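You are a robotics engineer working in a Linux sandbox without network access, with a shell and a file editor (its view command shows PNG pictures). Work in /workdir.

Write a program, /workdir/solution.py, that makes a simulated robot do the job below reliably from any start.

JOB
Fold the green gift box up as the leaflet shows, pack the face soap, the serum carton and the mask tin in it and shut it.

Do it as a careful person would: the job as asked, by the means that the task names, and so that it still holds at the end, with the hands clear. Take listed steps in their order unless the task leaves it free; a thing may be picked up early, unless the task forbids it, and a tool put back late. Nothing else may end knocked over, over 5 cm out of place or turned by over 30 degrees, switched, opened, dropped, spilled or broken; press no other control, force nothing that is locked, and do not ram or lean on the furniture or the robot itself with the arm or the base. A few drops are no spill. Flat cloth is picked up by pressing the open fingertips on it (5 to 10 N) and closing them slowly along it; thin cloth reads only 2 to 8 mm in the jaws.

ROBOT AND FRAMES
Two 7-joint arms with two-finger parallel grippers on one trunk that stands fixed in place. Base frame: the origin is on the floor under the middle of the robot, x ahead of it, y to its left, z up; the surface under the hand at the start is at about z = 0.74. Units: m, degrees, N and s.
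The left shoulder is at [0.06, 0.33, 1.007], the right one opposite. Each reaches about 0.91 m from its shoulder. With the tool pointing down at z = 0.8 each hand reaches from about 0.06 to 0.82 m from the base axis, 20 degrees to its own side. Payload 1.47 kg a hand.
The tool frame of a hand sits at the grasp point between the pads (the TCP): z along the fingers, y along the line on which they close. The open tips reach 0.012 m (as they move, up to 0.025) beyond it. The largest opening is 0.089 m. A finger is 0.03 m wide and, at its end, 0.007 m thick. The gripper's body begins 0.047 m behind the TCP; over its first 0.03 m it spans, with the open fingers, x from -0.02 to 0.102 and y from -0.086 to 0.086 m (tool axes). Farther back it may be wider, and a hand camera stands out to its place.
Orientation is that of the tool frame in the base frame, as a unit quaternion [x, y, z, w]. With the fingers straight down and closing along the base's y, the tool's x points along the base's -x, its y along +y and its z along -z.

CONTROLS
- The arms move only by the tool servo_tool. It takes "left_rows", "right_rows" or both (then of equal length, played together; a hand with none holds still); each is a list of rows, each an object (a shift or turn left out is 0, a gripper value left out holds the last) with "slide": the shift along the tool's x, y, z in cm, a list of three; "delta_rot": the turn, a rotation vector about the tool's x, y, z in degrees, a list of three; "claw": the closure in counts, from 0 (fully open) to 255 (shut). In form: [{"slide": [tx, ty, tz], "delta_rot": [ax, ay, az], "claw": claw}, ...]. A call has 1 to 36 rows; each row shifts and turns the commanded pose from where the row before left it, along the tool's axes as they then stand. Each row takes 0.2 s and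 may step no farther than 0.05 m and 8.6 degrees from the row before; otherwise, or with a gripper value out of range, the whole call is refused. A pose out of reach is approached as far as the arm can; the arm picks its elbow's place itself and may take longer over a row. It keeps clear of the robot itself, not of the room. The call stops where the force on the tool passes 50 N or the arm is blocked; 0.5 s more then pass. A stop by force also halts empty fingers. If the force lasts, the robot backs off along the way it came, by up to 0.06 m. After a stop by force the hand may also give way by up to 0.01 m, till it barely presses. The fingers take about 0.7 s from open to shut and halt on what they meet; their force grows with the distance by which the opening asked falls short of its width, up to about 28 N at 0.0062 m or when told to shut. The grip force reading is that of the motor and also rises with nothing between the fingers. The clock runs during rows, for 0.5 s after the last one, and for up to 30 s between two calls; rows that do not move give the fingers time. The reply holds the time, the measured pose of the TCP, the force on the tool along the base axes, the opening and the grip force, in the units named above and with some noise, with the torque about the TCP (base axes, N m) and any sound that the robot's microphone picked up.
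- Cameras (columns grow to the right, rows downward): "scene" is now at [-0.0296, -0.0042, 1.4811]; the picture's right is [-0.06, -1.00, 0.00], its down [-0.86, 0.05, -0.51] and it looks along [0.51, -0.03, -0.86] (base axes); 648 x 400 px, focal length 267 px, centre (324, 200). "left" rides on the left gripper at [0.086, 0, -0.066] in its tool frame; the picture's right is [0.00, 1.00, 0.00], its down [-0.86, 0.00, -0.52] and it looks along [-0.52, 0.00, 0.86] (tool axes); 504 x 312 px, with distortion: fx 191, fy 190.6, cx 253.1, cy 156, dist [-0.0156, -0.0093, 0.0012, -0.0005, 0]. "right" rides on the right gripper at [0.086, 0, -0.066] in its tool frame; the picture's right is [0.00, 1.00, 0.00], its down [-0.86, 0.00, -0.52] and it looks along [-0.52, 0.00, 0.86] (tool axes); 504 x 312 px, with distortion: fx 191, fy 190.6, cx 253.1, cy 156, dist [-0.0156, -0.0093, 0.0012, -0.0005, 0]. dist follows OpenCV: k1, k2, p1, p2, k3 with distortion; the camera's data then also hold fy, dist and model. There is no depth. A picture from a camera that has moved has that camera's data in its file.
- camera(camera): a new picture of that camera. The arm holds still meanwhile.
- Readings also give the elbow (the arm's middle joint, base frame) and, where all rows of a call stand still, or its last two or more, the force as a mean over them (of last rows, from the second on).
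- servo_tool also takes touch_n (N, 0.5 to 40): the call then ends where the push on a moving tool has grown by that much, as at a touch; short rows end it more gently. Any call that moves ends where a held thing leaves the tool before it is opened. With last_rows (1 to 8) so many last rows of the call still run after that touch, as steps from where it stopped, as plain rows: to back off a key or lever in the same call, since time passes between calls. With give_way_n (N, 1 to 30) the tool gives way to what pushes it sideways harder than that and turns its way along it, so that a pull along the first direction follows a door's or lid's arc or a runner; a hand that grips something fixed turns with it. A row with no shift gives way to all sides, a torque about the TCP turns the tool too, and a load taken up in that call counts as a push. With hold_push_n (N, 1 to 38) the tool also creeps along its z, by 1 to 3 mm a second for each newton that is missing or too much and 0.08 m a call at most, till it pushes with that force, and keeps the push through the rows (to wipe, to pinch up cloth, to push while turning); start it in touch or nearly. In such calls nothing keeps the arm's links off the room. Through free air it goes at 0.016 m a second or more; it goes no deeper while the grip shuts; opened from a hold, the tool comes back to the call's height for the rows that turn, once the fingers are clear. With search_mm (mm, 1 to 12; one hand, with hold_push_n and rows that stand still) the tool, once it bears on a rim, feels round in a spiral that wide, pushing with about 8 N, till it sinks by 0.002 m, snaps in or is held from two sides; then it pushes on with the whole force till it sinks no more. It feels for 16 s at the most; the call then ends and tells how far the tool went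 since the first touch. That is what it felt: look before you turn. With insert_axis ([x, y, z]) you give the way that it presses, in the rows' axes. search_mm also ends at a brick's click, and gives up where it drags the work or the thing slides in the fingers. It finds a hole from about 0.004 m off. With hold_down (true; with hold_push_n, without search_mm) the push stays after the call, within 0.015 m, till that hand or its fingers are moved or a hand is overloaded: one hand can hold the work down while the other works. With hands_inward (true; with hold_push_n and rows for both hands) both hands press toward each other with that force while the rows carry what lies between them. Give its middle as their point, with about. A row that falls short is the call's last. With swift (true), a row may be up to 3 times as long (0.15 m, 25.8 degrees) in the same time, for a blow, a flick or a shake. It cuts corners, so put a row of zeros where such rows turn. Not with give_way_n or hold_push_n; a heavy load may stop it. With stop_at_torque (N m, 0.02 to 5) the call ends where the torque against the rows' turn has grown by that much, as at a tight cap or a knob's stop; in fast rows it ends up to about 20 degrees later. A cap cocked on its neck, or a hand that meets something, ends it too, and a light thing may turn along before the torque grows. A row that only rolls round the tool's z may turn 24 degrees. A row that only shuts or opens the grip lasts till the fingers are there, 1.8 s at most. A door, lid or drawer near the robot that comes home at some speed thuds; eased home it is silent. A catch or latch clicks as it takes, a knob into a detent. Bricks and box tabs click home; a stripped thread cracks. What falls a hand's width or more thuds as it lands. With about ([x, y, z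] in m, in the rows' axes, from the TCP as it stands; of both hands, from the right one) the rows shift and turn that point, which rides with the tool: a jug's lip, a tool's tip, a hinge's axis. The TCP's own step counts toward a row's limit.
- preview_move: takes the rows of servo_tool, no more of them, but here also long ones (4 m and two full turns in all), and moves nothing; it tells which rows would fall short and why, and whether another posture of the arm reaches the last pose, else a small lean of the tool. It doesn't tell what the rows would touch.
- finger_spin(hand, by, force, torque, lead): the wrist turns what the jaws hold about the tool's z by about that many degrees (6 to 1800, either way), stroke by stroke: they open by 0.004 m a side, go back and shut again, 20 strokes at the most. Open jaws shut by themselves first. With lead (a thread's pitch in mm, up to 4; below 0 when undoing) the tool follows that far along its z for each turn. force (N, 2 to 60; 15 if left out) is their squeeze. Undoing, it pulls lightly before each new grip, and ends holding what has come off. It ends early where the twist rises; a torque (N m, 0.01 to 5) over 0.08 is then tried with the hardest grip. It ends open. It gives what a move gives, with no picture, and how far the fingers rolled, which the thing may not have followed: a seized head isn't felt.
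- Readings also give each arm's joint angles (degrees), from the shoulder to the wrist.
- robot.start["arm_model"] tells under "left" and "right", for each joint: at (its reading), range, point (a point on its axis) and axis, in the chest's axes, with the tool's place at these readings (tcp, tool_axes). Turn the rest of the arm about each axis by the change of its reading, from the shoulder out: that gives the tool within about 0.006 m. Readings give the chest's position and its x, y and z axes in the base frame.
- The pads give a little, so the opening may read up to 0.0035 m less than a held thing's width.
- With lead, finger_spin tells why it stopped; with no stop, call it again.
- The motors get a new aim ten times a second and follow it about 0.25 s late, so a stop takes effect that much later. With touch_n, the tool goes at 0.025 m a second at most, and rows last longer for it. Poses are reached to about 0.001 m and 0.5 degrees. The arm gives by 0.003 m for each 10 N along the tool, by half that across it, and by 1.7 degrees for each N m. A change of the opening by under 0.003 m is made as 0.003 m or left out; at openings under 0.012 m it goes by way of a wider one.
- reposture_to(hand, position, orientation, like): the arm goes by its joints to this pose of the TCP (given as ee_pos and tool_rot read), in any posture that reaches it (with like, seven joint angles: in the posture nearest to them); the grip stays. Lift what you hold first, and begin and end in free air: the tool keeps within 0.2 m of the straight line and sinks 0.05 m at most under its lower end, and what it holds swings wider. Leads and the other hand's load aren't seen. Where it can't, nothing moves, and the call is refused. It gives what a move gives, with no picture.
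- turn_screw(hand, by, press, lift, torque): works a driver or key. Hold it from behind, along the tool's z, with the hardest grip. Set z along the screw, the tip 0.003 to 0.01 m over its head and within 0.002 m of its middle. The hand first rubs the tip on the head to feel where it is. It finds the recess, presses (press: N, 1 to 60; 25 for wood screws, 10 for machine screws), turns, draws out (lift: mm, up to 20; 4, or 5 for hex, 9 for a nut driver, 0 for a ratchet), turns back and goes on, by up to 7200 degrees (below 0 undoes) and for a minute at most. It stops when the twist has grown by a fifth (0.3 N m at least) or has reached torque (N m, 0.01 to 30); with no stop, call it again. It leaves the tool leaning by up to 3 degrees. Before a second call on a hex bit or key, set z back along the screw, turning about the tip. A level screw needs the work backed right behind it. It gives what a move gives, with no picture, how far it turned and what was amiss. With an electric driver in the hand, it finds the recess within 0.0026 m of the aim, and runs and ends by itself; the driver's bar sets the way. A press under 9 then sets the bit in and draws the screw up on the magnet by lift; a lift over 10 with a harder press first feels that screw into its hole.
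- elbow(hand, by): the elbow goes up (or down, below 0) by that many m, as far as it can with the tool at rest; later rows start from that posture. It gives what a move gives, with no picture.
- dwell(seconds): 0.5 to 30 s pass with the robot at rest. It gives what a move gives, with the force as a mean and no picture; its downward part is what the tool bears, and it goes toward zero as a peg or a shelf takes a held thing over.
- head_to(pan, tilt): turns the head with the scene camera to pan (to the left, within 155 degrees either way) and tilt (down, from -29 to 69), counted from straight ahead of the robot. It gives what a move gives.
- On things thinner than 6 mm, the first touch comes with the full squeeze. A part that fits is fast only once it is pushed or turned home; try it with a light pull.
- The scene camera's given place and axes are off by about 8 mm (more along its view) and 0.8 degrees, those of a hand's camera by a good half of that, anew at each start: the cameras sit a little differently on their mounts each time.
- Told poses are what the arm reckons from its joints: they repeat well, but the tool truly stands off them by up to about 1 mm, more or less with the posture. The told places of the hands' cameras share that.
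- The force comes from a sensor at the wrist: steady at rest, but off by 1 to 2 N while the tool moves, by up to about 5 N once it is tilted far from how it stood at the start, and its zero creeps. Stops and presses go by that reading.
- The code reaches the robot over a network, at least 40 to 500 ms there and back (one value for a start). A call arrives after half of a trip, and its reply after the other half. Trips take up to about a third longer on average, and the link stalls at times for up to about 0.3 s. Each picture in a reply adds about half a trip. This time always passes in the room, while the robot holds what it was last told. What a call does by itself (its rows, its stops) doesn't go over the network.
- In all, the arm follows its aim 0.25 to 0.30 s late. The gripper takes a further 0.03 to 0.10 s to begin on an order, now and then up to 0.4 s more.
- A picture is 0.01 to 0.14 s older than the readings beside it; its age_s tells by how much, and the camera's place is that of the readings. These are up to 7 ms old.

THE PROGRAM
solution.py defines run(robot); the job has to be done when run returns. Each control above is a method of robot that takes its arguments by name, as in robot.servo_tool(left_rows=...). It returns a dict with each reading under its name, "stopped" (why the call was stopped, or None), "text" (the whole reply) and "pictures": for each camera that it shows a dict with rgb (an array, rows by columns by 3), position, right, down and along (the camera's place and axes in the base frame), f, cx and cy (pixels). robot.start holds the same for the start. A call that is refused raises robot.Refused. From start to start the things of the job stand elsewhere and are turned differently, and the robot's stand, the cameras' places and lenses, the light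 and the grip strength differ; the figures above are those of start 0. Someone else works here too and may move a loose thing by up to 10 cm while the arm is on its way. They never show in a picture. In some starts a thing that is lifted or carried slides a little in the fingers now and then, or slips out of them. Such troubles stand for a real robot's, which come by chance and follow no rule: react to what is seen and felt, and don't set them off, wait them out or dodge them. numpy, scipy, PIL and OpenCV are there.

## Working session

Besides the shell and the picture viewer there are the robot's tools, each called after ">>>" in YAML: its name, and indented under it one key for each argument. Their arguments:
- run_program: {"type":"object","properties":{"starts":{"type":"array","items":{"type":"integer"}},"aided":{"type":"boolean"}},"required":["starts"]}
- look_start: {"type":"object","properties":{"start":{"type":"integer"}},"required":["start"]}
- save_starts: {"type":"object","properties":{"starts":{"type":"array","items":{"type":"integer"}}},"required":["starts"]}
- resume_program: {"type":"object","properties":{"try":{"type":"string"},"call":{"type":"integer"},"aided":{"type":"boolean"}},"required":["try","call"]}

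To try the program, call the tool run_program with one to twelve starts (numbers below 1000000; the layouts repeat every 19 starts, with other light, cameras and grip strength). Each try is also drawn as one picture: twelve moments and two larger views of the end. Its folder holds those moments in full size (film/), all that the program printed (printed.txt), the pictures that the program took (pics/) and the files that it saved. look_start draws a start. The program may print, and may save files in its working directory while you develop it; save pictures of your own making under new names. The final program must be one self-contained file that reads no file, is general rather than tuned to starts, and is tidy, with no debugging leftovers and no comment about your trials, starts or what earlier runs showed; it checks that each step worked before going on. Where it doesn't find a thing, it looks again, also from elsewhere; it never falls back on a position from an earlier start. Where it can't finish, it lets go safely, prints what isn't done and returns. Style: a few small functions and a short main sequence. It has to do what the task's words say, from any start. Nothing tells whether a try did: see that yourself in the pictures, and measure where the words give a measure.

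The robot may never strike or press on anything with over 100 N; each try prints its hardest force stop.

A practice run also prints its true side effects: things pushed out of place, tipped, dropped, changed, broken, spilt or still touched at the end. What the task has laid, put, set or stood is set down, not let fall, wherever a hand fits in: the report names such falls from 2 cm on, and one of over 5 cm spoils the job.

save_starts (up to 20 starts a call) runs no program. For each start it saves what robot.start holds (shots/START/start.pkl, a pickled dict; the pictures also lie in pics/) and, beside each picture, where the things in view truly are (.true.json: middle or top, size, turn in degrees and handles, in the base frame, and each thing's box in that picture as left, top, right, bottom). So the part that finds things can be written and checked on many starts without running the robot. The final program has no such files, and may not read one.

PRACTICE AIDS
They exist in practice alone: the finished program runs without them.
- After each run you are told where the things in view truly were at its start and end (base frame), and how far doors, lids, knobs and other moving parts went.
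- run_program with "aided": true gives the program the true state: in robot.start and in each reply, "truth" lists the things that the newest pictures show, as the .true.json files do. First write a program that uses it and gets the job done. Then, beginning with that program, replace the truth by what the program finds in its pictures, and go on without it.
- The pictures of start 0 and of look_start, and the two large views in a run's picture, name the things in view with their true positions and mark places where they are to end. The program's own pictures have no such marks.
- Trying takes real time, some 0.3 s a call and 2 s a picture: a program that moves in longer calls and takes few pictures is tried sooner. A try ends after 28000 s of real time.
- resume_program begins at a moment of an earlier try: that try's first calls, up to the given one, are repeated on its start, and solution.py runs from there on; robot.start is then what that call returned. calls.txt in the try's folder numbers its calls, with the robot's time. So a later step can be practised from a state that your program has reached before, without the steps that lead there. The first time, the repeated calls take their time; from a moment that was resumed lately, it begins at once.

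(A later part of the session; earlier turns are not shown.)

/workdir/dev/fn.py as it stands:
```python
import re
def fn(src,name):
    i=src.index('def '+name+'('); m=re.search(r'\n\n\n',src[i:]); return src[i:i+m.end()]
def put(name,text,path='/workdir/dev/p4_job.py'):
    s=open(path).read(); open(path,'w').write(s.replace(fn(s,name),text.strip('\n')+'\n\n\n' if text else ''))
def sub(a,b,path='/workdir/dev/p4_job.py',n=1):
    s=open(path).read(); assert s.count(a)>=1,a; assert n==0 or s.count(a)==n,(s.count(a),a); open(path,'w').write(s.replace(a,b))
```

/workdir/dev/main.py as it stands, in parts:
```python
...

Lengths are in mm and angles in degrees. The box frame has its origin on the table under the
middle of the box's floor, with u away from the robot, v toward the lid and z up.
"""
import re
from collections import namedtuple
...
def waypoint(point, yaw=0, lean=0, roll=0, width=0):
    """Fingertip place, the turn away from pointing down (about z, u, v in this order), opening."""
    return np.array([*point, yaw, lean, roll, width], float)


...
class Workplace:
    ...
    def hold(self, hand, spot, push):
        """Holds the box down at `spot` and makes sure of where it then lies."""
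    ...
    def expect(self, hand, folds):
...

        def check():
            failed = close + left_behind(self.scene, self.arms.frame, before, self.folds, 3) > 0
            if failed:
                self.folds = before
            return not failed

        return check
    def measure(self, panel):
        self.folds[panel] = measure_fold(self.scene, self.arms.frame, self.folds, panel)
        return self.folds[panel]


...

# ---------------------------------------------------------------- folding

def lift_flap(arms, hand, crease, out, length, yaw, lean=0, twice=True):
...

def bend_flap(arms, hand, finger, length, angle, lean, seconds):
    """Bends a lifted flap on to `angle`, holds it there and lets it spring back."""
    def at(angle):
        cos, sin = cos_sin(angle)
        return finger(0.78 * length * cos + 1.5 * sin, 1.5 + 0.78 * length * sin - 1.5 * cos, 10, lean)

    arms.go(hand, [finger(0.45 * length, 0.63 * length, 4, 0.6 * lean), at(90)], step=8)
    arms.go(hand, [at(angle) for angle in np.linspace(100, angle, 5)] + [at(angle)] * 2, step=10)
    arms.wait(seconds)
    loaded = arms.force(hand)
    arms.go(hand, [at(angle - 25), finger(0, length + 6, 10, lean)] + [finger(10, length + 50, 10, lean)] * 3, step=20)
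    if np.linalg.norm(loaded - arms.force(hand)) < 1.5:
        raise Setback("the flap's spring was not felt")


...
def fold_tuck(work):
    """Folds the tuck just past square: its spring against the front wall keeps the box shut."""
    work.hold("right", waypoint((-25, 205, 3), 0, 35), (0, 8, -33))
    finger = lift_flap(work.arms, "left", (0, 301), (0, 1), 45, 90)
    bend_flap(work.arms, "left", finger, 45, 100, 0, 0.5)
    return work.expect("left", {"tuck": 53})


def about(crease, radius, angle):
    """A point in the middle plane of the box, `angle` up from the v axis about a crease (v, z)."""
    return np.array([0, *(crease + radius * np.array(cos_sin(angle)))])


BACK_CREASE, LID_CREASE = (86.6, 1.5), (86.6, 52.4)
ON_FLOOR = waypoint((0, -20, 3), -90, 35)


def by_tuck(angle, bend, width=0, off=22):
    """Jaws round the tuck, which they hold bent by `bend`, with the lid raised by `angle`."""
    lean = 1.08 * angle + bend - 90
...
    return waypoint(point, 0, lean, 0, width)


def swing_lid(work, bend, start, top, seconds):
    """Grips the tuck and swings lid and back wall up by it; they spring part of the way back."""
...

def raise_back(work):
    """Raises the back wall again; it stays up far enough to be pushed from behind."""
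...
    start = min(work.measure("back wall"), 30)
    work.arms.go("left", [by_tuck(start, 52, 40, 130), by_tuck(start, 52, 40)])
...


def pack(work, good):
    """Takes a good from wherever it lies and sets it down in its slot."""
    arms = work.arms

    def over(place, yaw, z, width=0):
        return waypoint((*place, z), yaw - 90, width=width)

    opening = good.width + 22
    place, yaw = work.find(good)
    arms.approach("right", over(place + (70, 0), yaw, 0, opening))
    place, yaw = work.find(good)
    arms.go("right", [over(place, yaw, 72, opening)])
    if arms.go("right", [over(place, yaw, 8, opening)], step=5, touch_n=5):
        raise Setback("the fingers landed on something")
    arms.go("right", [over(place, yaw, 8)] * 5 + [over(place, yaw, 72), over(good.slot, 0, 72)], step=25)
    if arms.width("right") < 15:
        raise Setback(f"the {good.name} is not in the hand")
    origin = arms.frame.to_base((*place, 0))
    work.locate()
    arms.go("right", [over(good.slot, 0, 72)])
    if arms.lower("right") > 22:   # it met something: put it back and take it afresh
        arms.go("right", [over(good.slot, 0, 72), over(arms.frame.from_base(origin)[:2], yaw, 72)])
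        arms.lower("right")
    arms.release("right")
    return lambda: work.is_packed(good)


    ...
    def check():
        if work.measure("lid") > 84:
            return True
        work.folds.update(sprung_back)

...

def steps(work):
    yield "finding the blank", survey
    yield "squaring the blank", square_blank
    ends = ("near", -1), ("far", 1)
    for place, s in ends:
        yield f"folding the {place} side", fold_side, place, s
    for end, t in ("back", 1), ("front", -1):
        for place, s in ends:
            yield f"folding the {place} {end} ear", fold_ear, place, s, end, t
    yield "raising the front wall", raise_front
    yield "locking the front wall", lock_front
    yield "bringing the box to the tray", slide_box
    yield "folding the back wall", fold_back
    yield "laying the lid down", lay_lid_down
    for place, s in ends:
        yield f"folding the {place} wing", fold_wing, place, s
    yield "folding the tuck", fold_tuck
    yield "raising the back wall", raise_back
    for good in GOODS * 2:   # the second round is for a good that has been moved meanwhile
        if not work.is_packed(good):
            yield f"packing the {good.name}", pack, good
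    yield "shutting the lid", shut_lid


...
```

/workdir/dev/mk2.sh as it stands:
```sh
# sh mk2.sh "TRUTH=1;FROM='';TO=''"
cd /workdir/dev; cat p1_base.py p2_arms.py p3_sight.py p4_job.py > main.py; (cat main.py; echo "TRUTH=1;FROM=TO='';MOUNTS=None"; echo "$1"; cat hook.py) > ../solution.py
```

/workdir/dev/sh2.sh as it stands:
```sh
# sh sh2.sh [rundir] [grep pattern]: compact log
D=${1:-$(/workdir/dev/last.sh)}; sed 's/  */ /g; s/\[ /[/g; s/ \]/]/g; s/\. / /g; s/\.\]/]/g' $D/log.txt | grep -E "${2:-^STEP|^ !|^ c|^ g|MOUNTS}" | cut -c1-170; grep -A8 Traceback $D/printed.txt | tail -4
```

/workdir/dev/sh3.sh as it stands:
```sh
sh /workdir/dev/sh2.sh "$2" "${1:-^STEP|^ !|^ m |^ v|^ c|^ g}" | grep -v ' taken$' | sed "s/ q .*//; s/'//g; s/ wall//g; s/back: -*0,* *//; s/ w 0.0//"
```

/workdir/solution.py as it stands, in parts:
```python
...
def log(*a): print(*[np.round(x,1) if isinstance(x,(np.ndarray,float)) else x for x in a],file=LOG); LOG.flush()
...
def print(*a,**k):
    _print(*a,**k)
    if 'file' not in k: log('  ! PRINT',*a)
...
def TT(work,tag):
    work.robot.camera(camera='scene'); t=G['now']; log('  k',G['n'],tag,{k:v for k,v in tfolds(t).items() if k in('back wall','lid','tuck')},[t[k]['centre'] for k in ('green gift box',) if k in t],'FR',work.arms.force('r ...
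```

>>> resume_program:
  try: "067_start32"
  call: 231
  aided: true

```text
start 32: the program ran to its end; ended at 685 s after 95 calls; force stops 0; side effects: none; picture: runs/072_start32/film.png
truly, at the start (base frame, m): green gift box middle [0.399, 0.258, 0.741], turned 20.0 degrees; face soap middle [0.33, -0.109, 0.754], turned -89.0 degrees; green gift box inside top [0.398, 0.259, 0.743], turned 20.0 degrees; serum carton middle [0.414, -0.116, 0.755], turned -100.0 degrees; mask tin middle [0.499, -0.124, 0.754], turned -95.0 degrees; gift box leaflet middle [0.757, 0.278, 0.873], turned -90.0 degrees; green gift box right side middle [0.514, 0.299, 0.741], turned to 0.0 degrees (shut 90.0, open 0.0); green gift box right back ear middle [0.476, 0.404, 0.741], turned to 0.0 degrees (shut 90.0, open 0.0); green gift box right front ear middle [0.552, 0.193, 0.741], turned to -0.0 degrees (shut 90.0, open 0.0); white goods tray middle [0.414, -0.116, 0.745], turned -95.0 degrees; green gift box back wall middle [0.361, 0.363, 0.741], turned to -0.0 degrees (shut 90.0, open 0.0); green gift box right lid wing middle [0.429, 0.505, 0.741], turned to 0.0 degrees (shut 90.0, open 0.0); green gift box front wall middle [0.437, 0.152, 0.741], turned to -0.0 degrees (shut 90.0, open 0.0); green gift box wall top middle [0.446, 0.125, 0.741], turned to -0.0 degrees (shut 90.0, open 0.0); green gift box inner wall middle [0.456, 0.098, 0.741], turned to -0.0 degrees (shut 90.0, open 0.0); green gift box lid middle [0.325, 0.464, 0.741], turned to 0.0 degrees (shut 90.0, open 0.0)
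truly, at the end (base frame, m): green gift box middle [0.42, 0.073, 0.741], turned 0.0 degrees; face soap middle [0.33, -0.109, 0.754], turned -89.0 degrees; green gift box inside top [0.42, 0.074, 0.743], turned 0.0 degrees; serum carton middle [0.414, -0.116, 0.755], turned -100.0 degrees; mask tin middle [0.499, -0.124, 0.754], turned -95.0 degrees; towel middle [0.622, -0.338, 0.761], its own corners [[0.533, -0.306, 0.743], [0.656, -0.381, 0.743], [0.766, -0.358, 0.743], [0.54, -0.27, 0.743]], 26% lying open; green gift box lid flap middle [0.421, 0.393, 0.749], turned to 21.6 degrees (shut 90.0, open 0.0); white goods tray middle [0.414, -0.116, 0.745], turned -95.0 degrees; green gift box right front ear middle [0.486, -0.011, 0.767], turned to 89.6 degrees (shut 90.0, open 0.0); green gift box wall top middle [0.419, -0.011, 0.792], turned to 92.1 degrees (shut 90.0, open 0.0); green gift box lid middle [0.421, 0.292, 0.742], turned to -0.2 degrees (shut 90.0, open 0.0); green gift box front wall middle [0.419, -0.014, 0.767], turned to 89.5 degrees (shut 90.0, open 0.0); green gift box inner wall middle [0.419, -0.007, 0.767], turned to 87.1 degrees (shut 90.0, open 0.0); green gift box left lid wing middle [0.309, 0.296, 0.742], turned to 0.3 degrees (shut 90.0, open 0.0); green gift box right lid wing middle [0.533, 0.295, 0.742], turned to 0.2 degrees (shut 90.0, open 0.0); green gift box left front ear middle [0.352, -0.01, 0.767], turned to 89.6 degrees (shut 90.0, open 0.0)
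truly, parts that move: green gift box right side turns from 90 (shut) to 0 (open) degrees: 0 at the start, 0 to 159.1 on the way, 89.9 at the end; green gift box right back ear turns from 90 (shut) to 0 (open) degrees: 0 at the start, -68.9 to 158.4 on the way, 88.2 at the end; green gift box right front ear turns from 90 (shut) to 0 (open) degrees: -0 at the start, -72.6 to 159.1 on the way, 89.6 at the end; green gift box back wall turns from 90 (shut) to 0 (open) degrees: -0 at the start, -2.2 to 89.9 on the way, -0 at the end; green gift box right lid wing turns from 90 (shut) to 0 (open) degrees: 0 at the start, 0 to 0.2 on the way, 0.2 at the end; green gift box front wall turns from 90 (shut) to 0 (open) degrees: -0 at the start, -0 to 90 on the way, 89.5 at the end; green gift box wall top turns from 90 (shut) to 0 (open) degrees: -0 at the start, -0 to 97.3 on the way, 92.1 at the end; green gift box inner wall turns from 90 (shut) to 0 (open) degrees: -0 at the start, -0 to 109.4 on the way, 87.1 at the end
folding the back wall: the fingers missed the tuck
```

```bash
cd /workdir; sh dev/sh3.sh '^STEP|^ !|^ k|^ c|^ m (2[89]|3[0-6]) L' runs/072_start32 | cut -c1-130 | head -30
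```

```text
 c 2 true [419 75 0] err [1.8 -1.4 0.3] {far front ear: 90, top: 92, front: 90, inner: 87, near front ear: 90}
STEP folding the back 2
 c 4 true [419 75 0] err [1.5 -1.8 0.2] {near back ear: 89, far back ear: 88, near side: 90, far side: 90}
 c 11 true [419 75 0] err [1.7 -1.6 0.2] 
 c 23 true [419 75 0] err [1.2 -2 0.4] 
 c 29 true [419 75 0] err [1.3 -1.8 0.4] 
 m 30 L [-0.1 377.8 150] e [-0.1 0.1 -0] F [1.1 -0.8 -0.4] w 25.9
 m 31 L [-0.2 377.3 25.8] e [-0.2 -0.4 0.1] F [1.7 -0.3 -0.4] w 25.9
 m 32 L [0.3 319.3 18.1] e [0.3 1.3 2.5] F [0.5 2.3 3.6] w 25.6
 m 33 L [0.4 317.6 16.6] e [0.4 -0.3 1] F [1.2 -0.7 -0.2]
 ! PRINT folding the back: the fingers missed the tuck
 m 34 L [-17.4 416.7 220.4] e [-0.1 -0.3 0.4] F [-0.1 0 0]
 m 35 L [-17.3 417.1 219.7] e [0 0.1 -0.3] F [0.4 -0.6 -0.4]
 c 38 true [420 72 0] err [0.8 -2.4 0.1] 
 c 45 true [420 72 0] err [0.9 -2.1 0.2] 
 c 57 true [419 71 -0.5] err [1.6 -1.2 0.6] 
 c 63 true [419 71 -0.5] err [1.6 -1.1 0.6] 
 c 75 true [419 73 0] err [2.2 -1.9 -0.4] {tuck: 22}
 k 75 back 34 true 33.9
STEP laying the lid down 75
 c 77 true [419 73 0] err [1.8 -1 0.1] {back: 34}
 c 83 true [419 73 0] err [1.8 -0.9 0.1] 
 c 95 true [420 73 -0.5] err [1.2 -1.8 0.6] 
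 k 95 back 0 true -0.0
```

```bash
cd /workdir/dev; python3 - <<'E'
from fn import *
s=open('p4_job.py').read()
i=s.index('def bend_flap'); j=s.index('def about(')
flaps=s[i:j]; s=s[:i]+'# ---------------------------------------------------------------- back wall and lid\n\n'+s[j:]
# constants before the helper, flaps after the back wall (the leaflet's order)
c='''BACK_CREASE, LID_CREASE = (86.6, 1.5), (86.6, 52.4)
ON_FLOOR = waypoint((0, -20, 3), -90, 35)


'''
s=s.replace(c,'').replace('def about(','''BACK_CREASE, LID_CREASE = (86.6, 1.5), (86.6, 52.4)   # (v, z) with the back wall upright
ON_FLOOR = waypoint((0, -20, 3), -90, 35)             # where the right hand holds the box's floor down
ON_LID = waypoint((-25, 205, 3), 0, 35)               # and the flat lid


def about(''')
s=s.replace('def raise_back(',flaps+'def raise_back(')
s=s.replace('waypoint((-25, 205, 3), 0, 35), (0, 8, -33))','ON_LID, (0, 8, -33))')
s=s.replace('def pack(','# ---------------------------------------------------------------- packing and shutting\n\ndef pack(')
s=s.replace('def steps(work):\n','# ---------------------------------------------------------------- the job\n\ndef steps(work):\n    """The steps in the leaflet\'s order, each as a name, a function and its arguments."""\n')
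s=s.replace('# ---------------------------------------------------------------- folding\n','# ---------------------------------------------------------------- side walls, ears and front wall\n')
s=s.replace('''    def check():
        if work.measure("lid") > 84:
            return True
        work.folds.update(sprung_back)
''','''    def check():
        shut = work.measure("lid") > 84
        if not shut:
            work.folds.update(sprung_back)
        return shut
''')
open('p4_job.py','w').write(s)
E
sh mk2.sh ""; sed -n '/^# -* back wall and lid/,$p' main.py; python3 -m pyflakes main.py; wc -l main.py; awk 'length>120' main.py
```

```text
# ---------------------------------------------------------------- back wall and lid

BACK_CREASE, LID_CREASE = (86.6, 1.5), (86.6, 52.4)   # (v, z) with the back wall upright
ON_FLOOR = waypoint((0, -20, 3), -90, 35)             # where the right hand holds the box's floor down
ON_LID = waypoint((-25, 205, 3), 0, 35)               # and the flat lid


def about(crease, radius, angle):
    """A point in the middle plane of the box, `angle` up from the v axis about a crease (v, z)."""
    return np.array([0, *(crease + radius * np.array(cos_sin(angle)))])


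def by_tuck(angle, bend, width=0, off=22):
    """Jaws round the tuck, which they hold bent by `bend`, with the lid raised by `angle`."""
    lean = 1.08 * angle + bend - 90
    point = about(BACK_CREASE, 214.4, angle) - off * tool_axes(0, lean, 0)[:, 2]
    return waypoint(point, 0, lean, 0, width)


def swing_lid(work, bend, start, top, seconds):
    """Grips the tuck and swings lid and back wall up by it; they spring part of the way back."""
    arms = work.arms
    arms.go("left", [by_tuck(start, bend)] * 4)
    if arms.width("left") < 1.5:
        raise Setback("the fingers missed the tuck")
    arms.go("left", [by_tuck(angle, bend) for angle in np.linspace(start, top, 30)[1:]])
    arms.wait(seconds)
    arms.go("left", [by_tuck(angle, bend) for angle in np.linspace(top, 42, 18)[1:]])
    arms.go("left", [by_tuck(42, bend, 30)] * 3 + [by_tuck(42, bend, 30, 90)])
    work.folds["back wall"] = 32
    return lambda: work.measure("back wall") > 18


def fold_back(work):
    """Lifts the tuck's edge enough for a finger to get under it, and folds the back wall upright."""
    arms = work.arms
    work.hold("right", ON_LID, (0, 8, -33))
    finger = lift_flap(arms, "left", (0, 301), (0, 1), 45, 90, twice=False)
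    arms.go("left", [finger(60, 35)], step=10)
    arms.park()
    work.folds["tuck"] = 20
    work.hold("right", ON_FLOOR, (0, 0, -20))
    start = work.folds.get("back wall", 0)
    jaws = by_tuck(start, 40, 26)
    arms.approach("left", shifted(jaws, 60 * Y), 150)
    arms.go("left", [shifted(jaws, (0, 60, 10))])
    arms.go("left", [shifted(jaws, 60 * Y), jaws], step=6)
    return swing_lid(work, 40, start, 96, 1)


def lay_lid_down(work):
    """Presses the lid flat for a while, because its flaps need the table under them to be folded."""
    spot = waypoint((0, 150, 3), 0, -20)
    work.hold("right", ON_FLOOR, (0, 0, -20))
    work.arms.approach("left", spot, 190)
    work.arms.go("left", [shifted(spot, 10 * Z)], step=15)
    work.arms.press("left", spot, -20 * Z)
    work.arms.wait(25)
    work.folds["back wall"] = 0
    return lambda: work.measure("back wall") < 6


def bend_flap(arms, hand, finger, length, angle, lean, seconds):
    """Bends a lifted flap on to `angle`, holds it there and lets it spring back."""
    def at(angle):
        cos, sin = cos_sin(angle)
        return finger(0.78 * length * cos + 1.5 * sin, 1.5 + 0.78 * length * sin - 1.5 * cos, 10, lean)

    arms.go(hand, [finger(0.45 * length, 0.63 * length, 4, 0.6 * lean), at(90)], step=8)
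    arms.go(hand, [at(angle) for angle in np.linspace(100, angle, 5)] + [at(angle)] * 2, step=10)
    arms.wait(seconds)
    loaded = arms.force(hand)
    arms.go(hand, [at(angle - 25), finger(0, length + 6, 10, lean)] + [finger(10, length + 50, 10, lean)] * 3, step=20)
    if np.linalg.norm(loaded - arms.force(hand)) < 1.5:
        raise Setback("the flap's spring was not felt")


def fold_wing(work, place, s):
    """Folds a wing right over: it must spring back to square or less to get past the side wall."""
    arms, (hand, holder) = work.arms, tuple(SIDE)[::s]
    work.hold(holder, waypoint((-25 * s, 230 - 25 * s, 3), 90 - 90 * s, 35 * s), (8 * s, 0, -33))
    finger = lift_flap(arms, hand, (92 * s, 230 + 25 * s), (s, 0), 44, 90 * s - 90, -8 * s)
    bend_flap(arms, hand, finger, 44, 165, -20 * s, 12)
    return work.expect(hand, {f"{place} wing": 95})


def fold_tuck(work):
    """Folds the tuck just past square: its spring against the front wall keeps the box shut."""
    work.hold("right", ON_LID, (0, 8, -33))
    finger = lift_flap(work.arms, "left", (0, 301), (0, 1), 45, 90)
    bend_flap(work.arms, "left", finger, 45, 100, 0, 0.5)
    return work.expect("left", {"tuck": 53})


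def raise_back(work):
    """Raises the back wall again; it stays up far enough to be pushed from behind."""
    work.hold("right", ON_FLOOR, (0, 0, -20))
    start = min(work.measure("back wall"), 30)
    work.arms.go("left", [by_tuck(start, 52, 40, 130), by_tuck(start, 52, 40)])
    return swing_lid(work, 52, start, 86, 10)


# ---------------------------------------------------------------- packing and shutting

def pack(work, good):
    """Takes a good from wherever it lies and sets it down in its slot."""
    arms = work.arms

    def over(place, yaw, z, width=0):
        return waypoint((*place, z), yaw - 90, width=width)

    opening = good.width + 22
    place, yaw = work.find(good)
    arms.approach("right", over(place + (70, 0), yaw, 0, opening))
    place, yaw = work.find(good)
    arms.go("right", [over(place, yaw, 72, opening)])
    if arms.go("right", [over(place, yaw, 8, opening)], step=5, touch_n=5):
        raise Setback("the fingers landed on something")
    arms.go("right", [over(place, yaw, 8)] * 5 + [over(place, yaw, 72), over(good.slot, 0, 72)], step=25)
    if arms.width("right") < 15:
        raise Setback(f"the {good.name} is not in the hand")
    origin = arms.frame.to_base((*place, 0))
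    work.locate()
    arms.go("right", [over(good.slot, 0, 72)])
    if arms.lower("right") > 22:   # it met something: put it back and take it afresh
        arms.go("right", [over(good.slot, 0, 72), over(arms.frame.from_base(origin)[:2], yaw, 72)])
        arms.lower("right")
    arms.release("right")
    return lambda: work.is_packed(good)


def astride(rise):
    """Open jaws: one fingertip on the lid, which stands open by `rise`, the other behind the back wall."""
    lean = min(rise + 9, 35)
    span = about((0, 0), FULL_OPENING, 180 - lean)
    z = LID_CREASE[1] + 1.6 + (-1.5 - span[1]) * np.tan(np.radians(rise))
    return waypoint((0, LID_CREASE[0] + 1.5, z) + span * (0, 0.5, -0.5), 0, -lean, 0, FULL_OPENING)


def push_lid_over(arms, lid_is_bent):
    """Pushes the back wall upright, so that the wings pass the ears, and the lid over the box."""
    def pusher(point, lean):
        return waypoint(point + FINGER_HALF[1] * tool_axes(0, lean, 0)[:, 1], 0, lean)

    def behind_lid(angle):
        return pusher(about(BACK_CREASE, 190, angle), np.interp(angle, [50, 90], [-60, -40]))

    def on_lid(rise):
        point = about(LID_CREASE, 130, 180 - rise) + about((0, 0), 1.5, 90 - rise)
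        return pusher(point, np.interp(rise, [20, 90], [-25, -40]))

    def behind_wall(angle):
        lean = min(135 - angle, 68)
        point = about(BACK_CREASE, 44, angle) + about((0, 0), FULL_OPENING / 2, 180 - lean) + 4 * Y
        return waypoint(point, 0, -lean, 0, FULL_OPENING)

    if lid_is_bent:   # a push on a lid that has been shut before would leave the back wall behind
        behind, over = [behind_wall(50)], [behind_wall(angle) for angle in range(55, 91, 5)]
    else:
        behind, over = [behind_lid(angle) for angle in np.linspace(19, 90, 8)], map(on_lid, (80, 70, 60, 50))
    arms.approach("left", shifted(behind[0], 80 * Y), 150)
    arms.go("left", [shifted(behind[0], 80 * Y), *behind])
    if arms.go("left", list(over), step=15, touch_n=15):
        raise Setback("a wing has caught")


def shut_lid(work):
    """One hand pushes the lid down and backs the box while the other guides the tuck in."""
    arms, lid_is_bent = work.arms, work.folds.get("lid", 0) > 0
    sprung_back = {"back wall": 50, "lid": 53, "tuck": 45}

    def on_tuck(rise, angle, radius=32):
        point = about(about(LID_CREASE, 163.4, 180 - rise)[1:], radius, 180 - rise + angle)
        return waypoint(point - FINGER_HALF[1] * tool_axes(0, 50, 0)[:, 1] - 1.5 * Y, -180, 50)

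    def check():
        shut = work.measure("lid") > 84
        if not shut:
            work.folds.update(sprung_back)
        return shut

    in_front = waypoint((0, -155, 90), -180, 50)
    work.hold("right", waypoint((0, -75, 52), -180, 50), (0, 0, -10))
    push_lid_over(arms, lid_is_bent)
    work.folds.update(sprung_back)
    # The rear finger comes down with some room; the push on the tuck then slides the box against it.
    arms.frame = Frame(*arms.frame.to_base(7 * Y), arms.frame.yaw)
    rises = (32, 32, 26, 21) if lid_is_bent else (50, 44, 38, 32, 26, 21)
    arms.go("left", [astride(rises[0])] * 3, step=12)
    here = arms.where("right")
    arms.go("right", [here, shifted(here, 12 * Z), in_front], step=15)
    arms.go("left", [astride(rise) for rise in rises[1:]], step=10)
    arms.go("right", [on_tuck(21, 5, 45)] + [on_tuck(21, angle) for angle in (25, 45, 65, 85, 108, 108)], step=8)
    entry = (19, 108, 32), (17, 108, 31), (15, 107, 30), (13.5, 106, 27), (12, 104, 23)
    arms.move({"left": [astride(at[0]) for at in entry], "right": [on_tuck(*at) for at in entry]})
    arms.go("right", [in_front], step=15)
    if arms.go("left", [astride(rise) for rise in (9, 6, 3, 0, -1.5)], step=2, touch_n=9):
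        raise Setback("the tuck has not gone in")
    arms.wait(10)
    work.folds.update({"back wall": 88, "lid": 92, "tuck": 88})
    return check


# ---------------------------------------------------------------- the job

def steps(work):
    """The steps in the leaflet's order, each as a name, a function and its arguments."""
    yield "finding the blank", survey
    yield "squaring the blank", square_blank
    ends = ("near", -1), ("far", 1)
    for place, s in ends:
        yield f"folding the {place} side", fold_side, place, s
    for end, t in ("back", 1), ("front", -1):
        for place, s in ends:
            yield f"folding the {place} {end} ear", fold_ear, place, s, end, t
    yield "raising the front wall", raise_front
    yield "locking the front wall", lock_front
    yield "bringing the box to the tray", slide_box
    yield "folding the back wall", fold_back
    yield "laying the lid down", lay_lid_down
    for place, s in ends:
        yield f"folding the {place} wing", fold_wing, place, s
    yield "folding the tuck", fold_tuck
    yield "raising the back wall", raise_back
    for good in GOODS * 2:   # the second round is for a good that has been moved meanwhile
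        if not work.is_packed(good):
            yield f"packing the {good.name}", pack, good
    yield "shutting the lid", shut_lid


def run(robot):
    work = Workplace(robot)
    try:
        for step in steps(work):
            attempt(work, *step)
    except Unfinished as step:
        print(f"Not done: {step}, and all that follows it.")
999 main.py
python3.13: No module named pyflakes
```

```bash
cd /workdir/dev; python3 - <<'E'
from fn import *
sub('''    work.folds["tuck"] = 20
    work.hold("right", ON_FLOOR, (0, 0, -20))
    start = work.folds.get("back wall", 0)
    jaws = by_tuck(start, 40, 26)
''','''    work.folds.update({"back wall": 0, "tuck": 20})
    work.hold("right", ON_FLOOR, (0, 0, -20))
    jaws = by_tuck(0, 40, 26)
''')
sub("swing_lid(work, 40, start, 96, 1)","swing_lid(work, bend=40, start=0, top=96, seconds=1)")
sub("swing_lid(work, 52, start, 86, 10)","swing_lid(work, bend=52, start=start, top=86, seconds=10)")
sub("# a push on a lid that has been shut before would leave the back wall behind","# a push on the lid would then bend its soft crease and leave the back wall behind")
sub('''"""Folds a wing right over: it must spring back to square or less to get past the side wall."""''','''"""Folds a wing right over: it must stay at square or beyond to get past the side wall."""''')
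sub('''Lengths are in mm and angles in degrees. The box frame has its origin on the table under the
middle of the box's floor, with u away from the robot, v toward the lid and z up.
''','''Lengths are in mm and angles in degrees. The box frame has its origin on the table under the
middle of the box's floor, with u away from the robot, v toward the lid and z up. The sign s
tells the near side (-1) from the far one (1), and t the front (-1) from the back (1).
''','p1_base.py')
E
sh mk2.sh ""; cp main.py ../solution.py; python3 - <<'E'
import ast,re,collections
src=open('/workdir/solution.py').read(); t=ast.parse(src)
loads=collections.Counter(n.id for n in ast.walk(t) if isinstance(n,ast.Name) and isinstance(n.ctx,ast.Load)); attrs={n.attr for n in ast.walk(t) if isinstance(n,ast.Attribute)}
for n in ast.walk(t):
    if isinstance(n,(ast.FunctionDef,ast.ClassDef)) and not loads[n.name] and n.name not in attrs and n.name not in('run','__init__'): print('unused def',n.name)
    if isinstance(n,ast.Name) and isinstance(n.ctx,ast.Store) and not loads[n.id] and n.id!='_': print('unused',n.id)
    if isinstance(n,(ast.Import,ast.ImportFrom)):
        for a in n.names:
            if not loads[a.asname or a.name]: print('unused import',a.name)
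print(len(src.split('\n')),[w for w in ('TT(','truth','open(','pickle','log(') if w in src])
E
for f in p1_base p2_arms p3_sight p4_job; do cp $f.py okC_$f.py; done; cp main.py okC_main.py
cat > ends.py <<'E'
"""montage of the last picture before shutting and the last picture of all, for each run"""
import sys,glob,json,re,numpy as np,cv2
from PIL import Image
T=[]
for R in sorted(sum([glob.glob(f'/workdir/runs/{a}*') for a in sys.argv[1:]],[])):
    P=sorted(glob.glob(R+'/pics/*_scene.png'),key=lambda p:int(re.search(r'(\d+)_scene',p)[1]))
    ims=[np.array(Image.open(p).convert('RGB'))[130:290,230:500].copy() for p in (P[-4],P[-1])]
    cv2.putText(ims[0],R.split('start')[1],(4,16),0,.6,(255,255,0),2); T.append(np.hstack(ims))
    print(R[14:],open(R+'/calls.txt').read().split('\n')[-2][:16],open(R+'/printed.txt').read().strip().replace('\n',' | ')[:300])
T+=[T[0]*0]*(len(T)%2)
Image.fromarray(np.vstack([np.hstack(T[i:i+2]) for i in range(0,len(T),2)])).save('/workdir/tmp/a.png')
E
```

```text
unused X
1000 ['log(']
```

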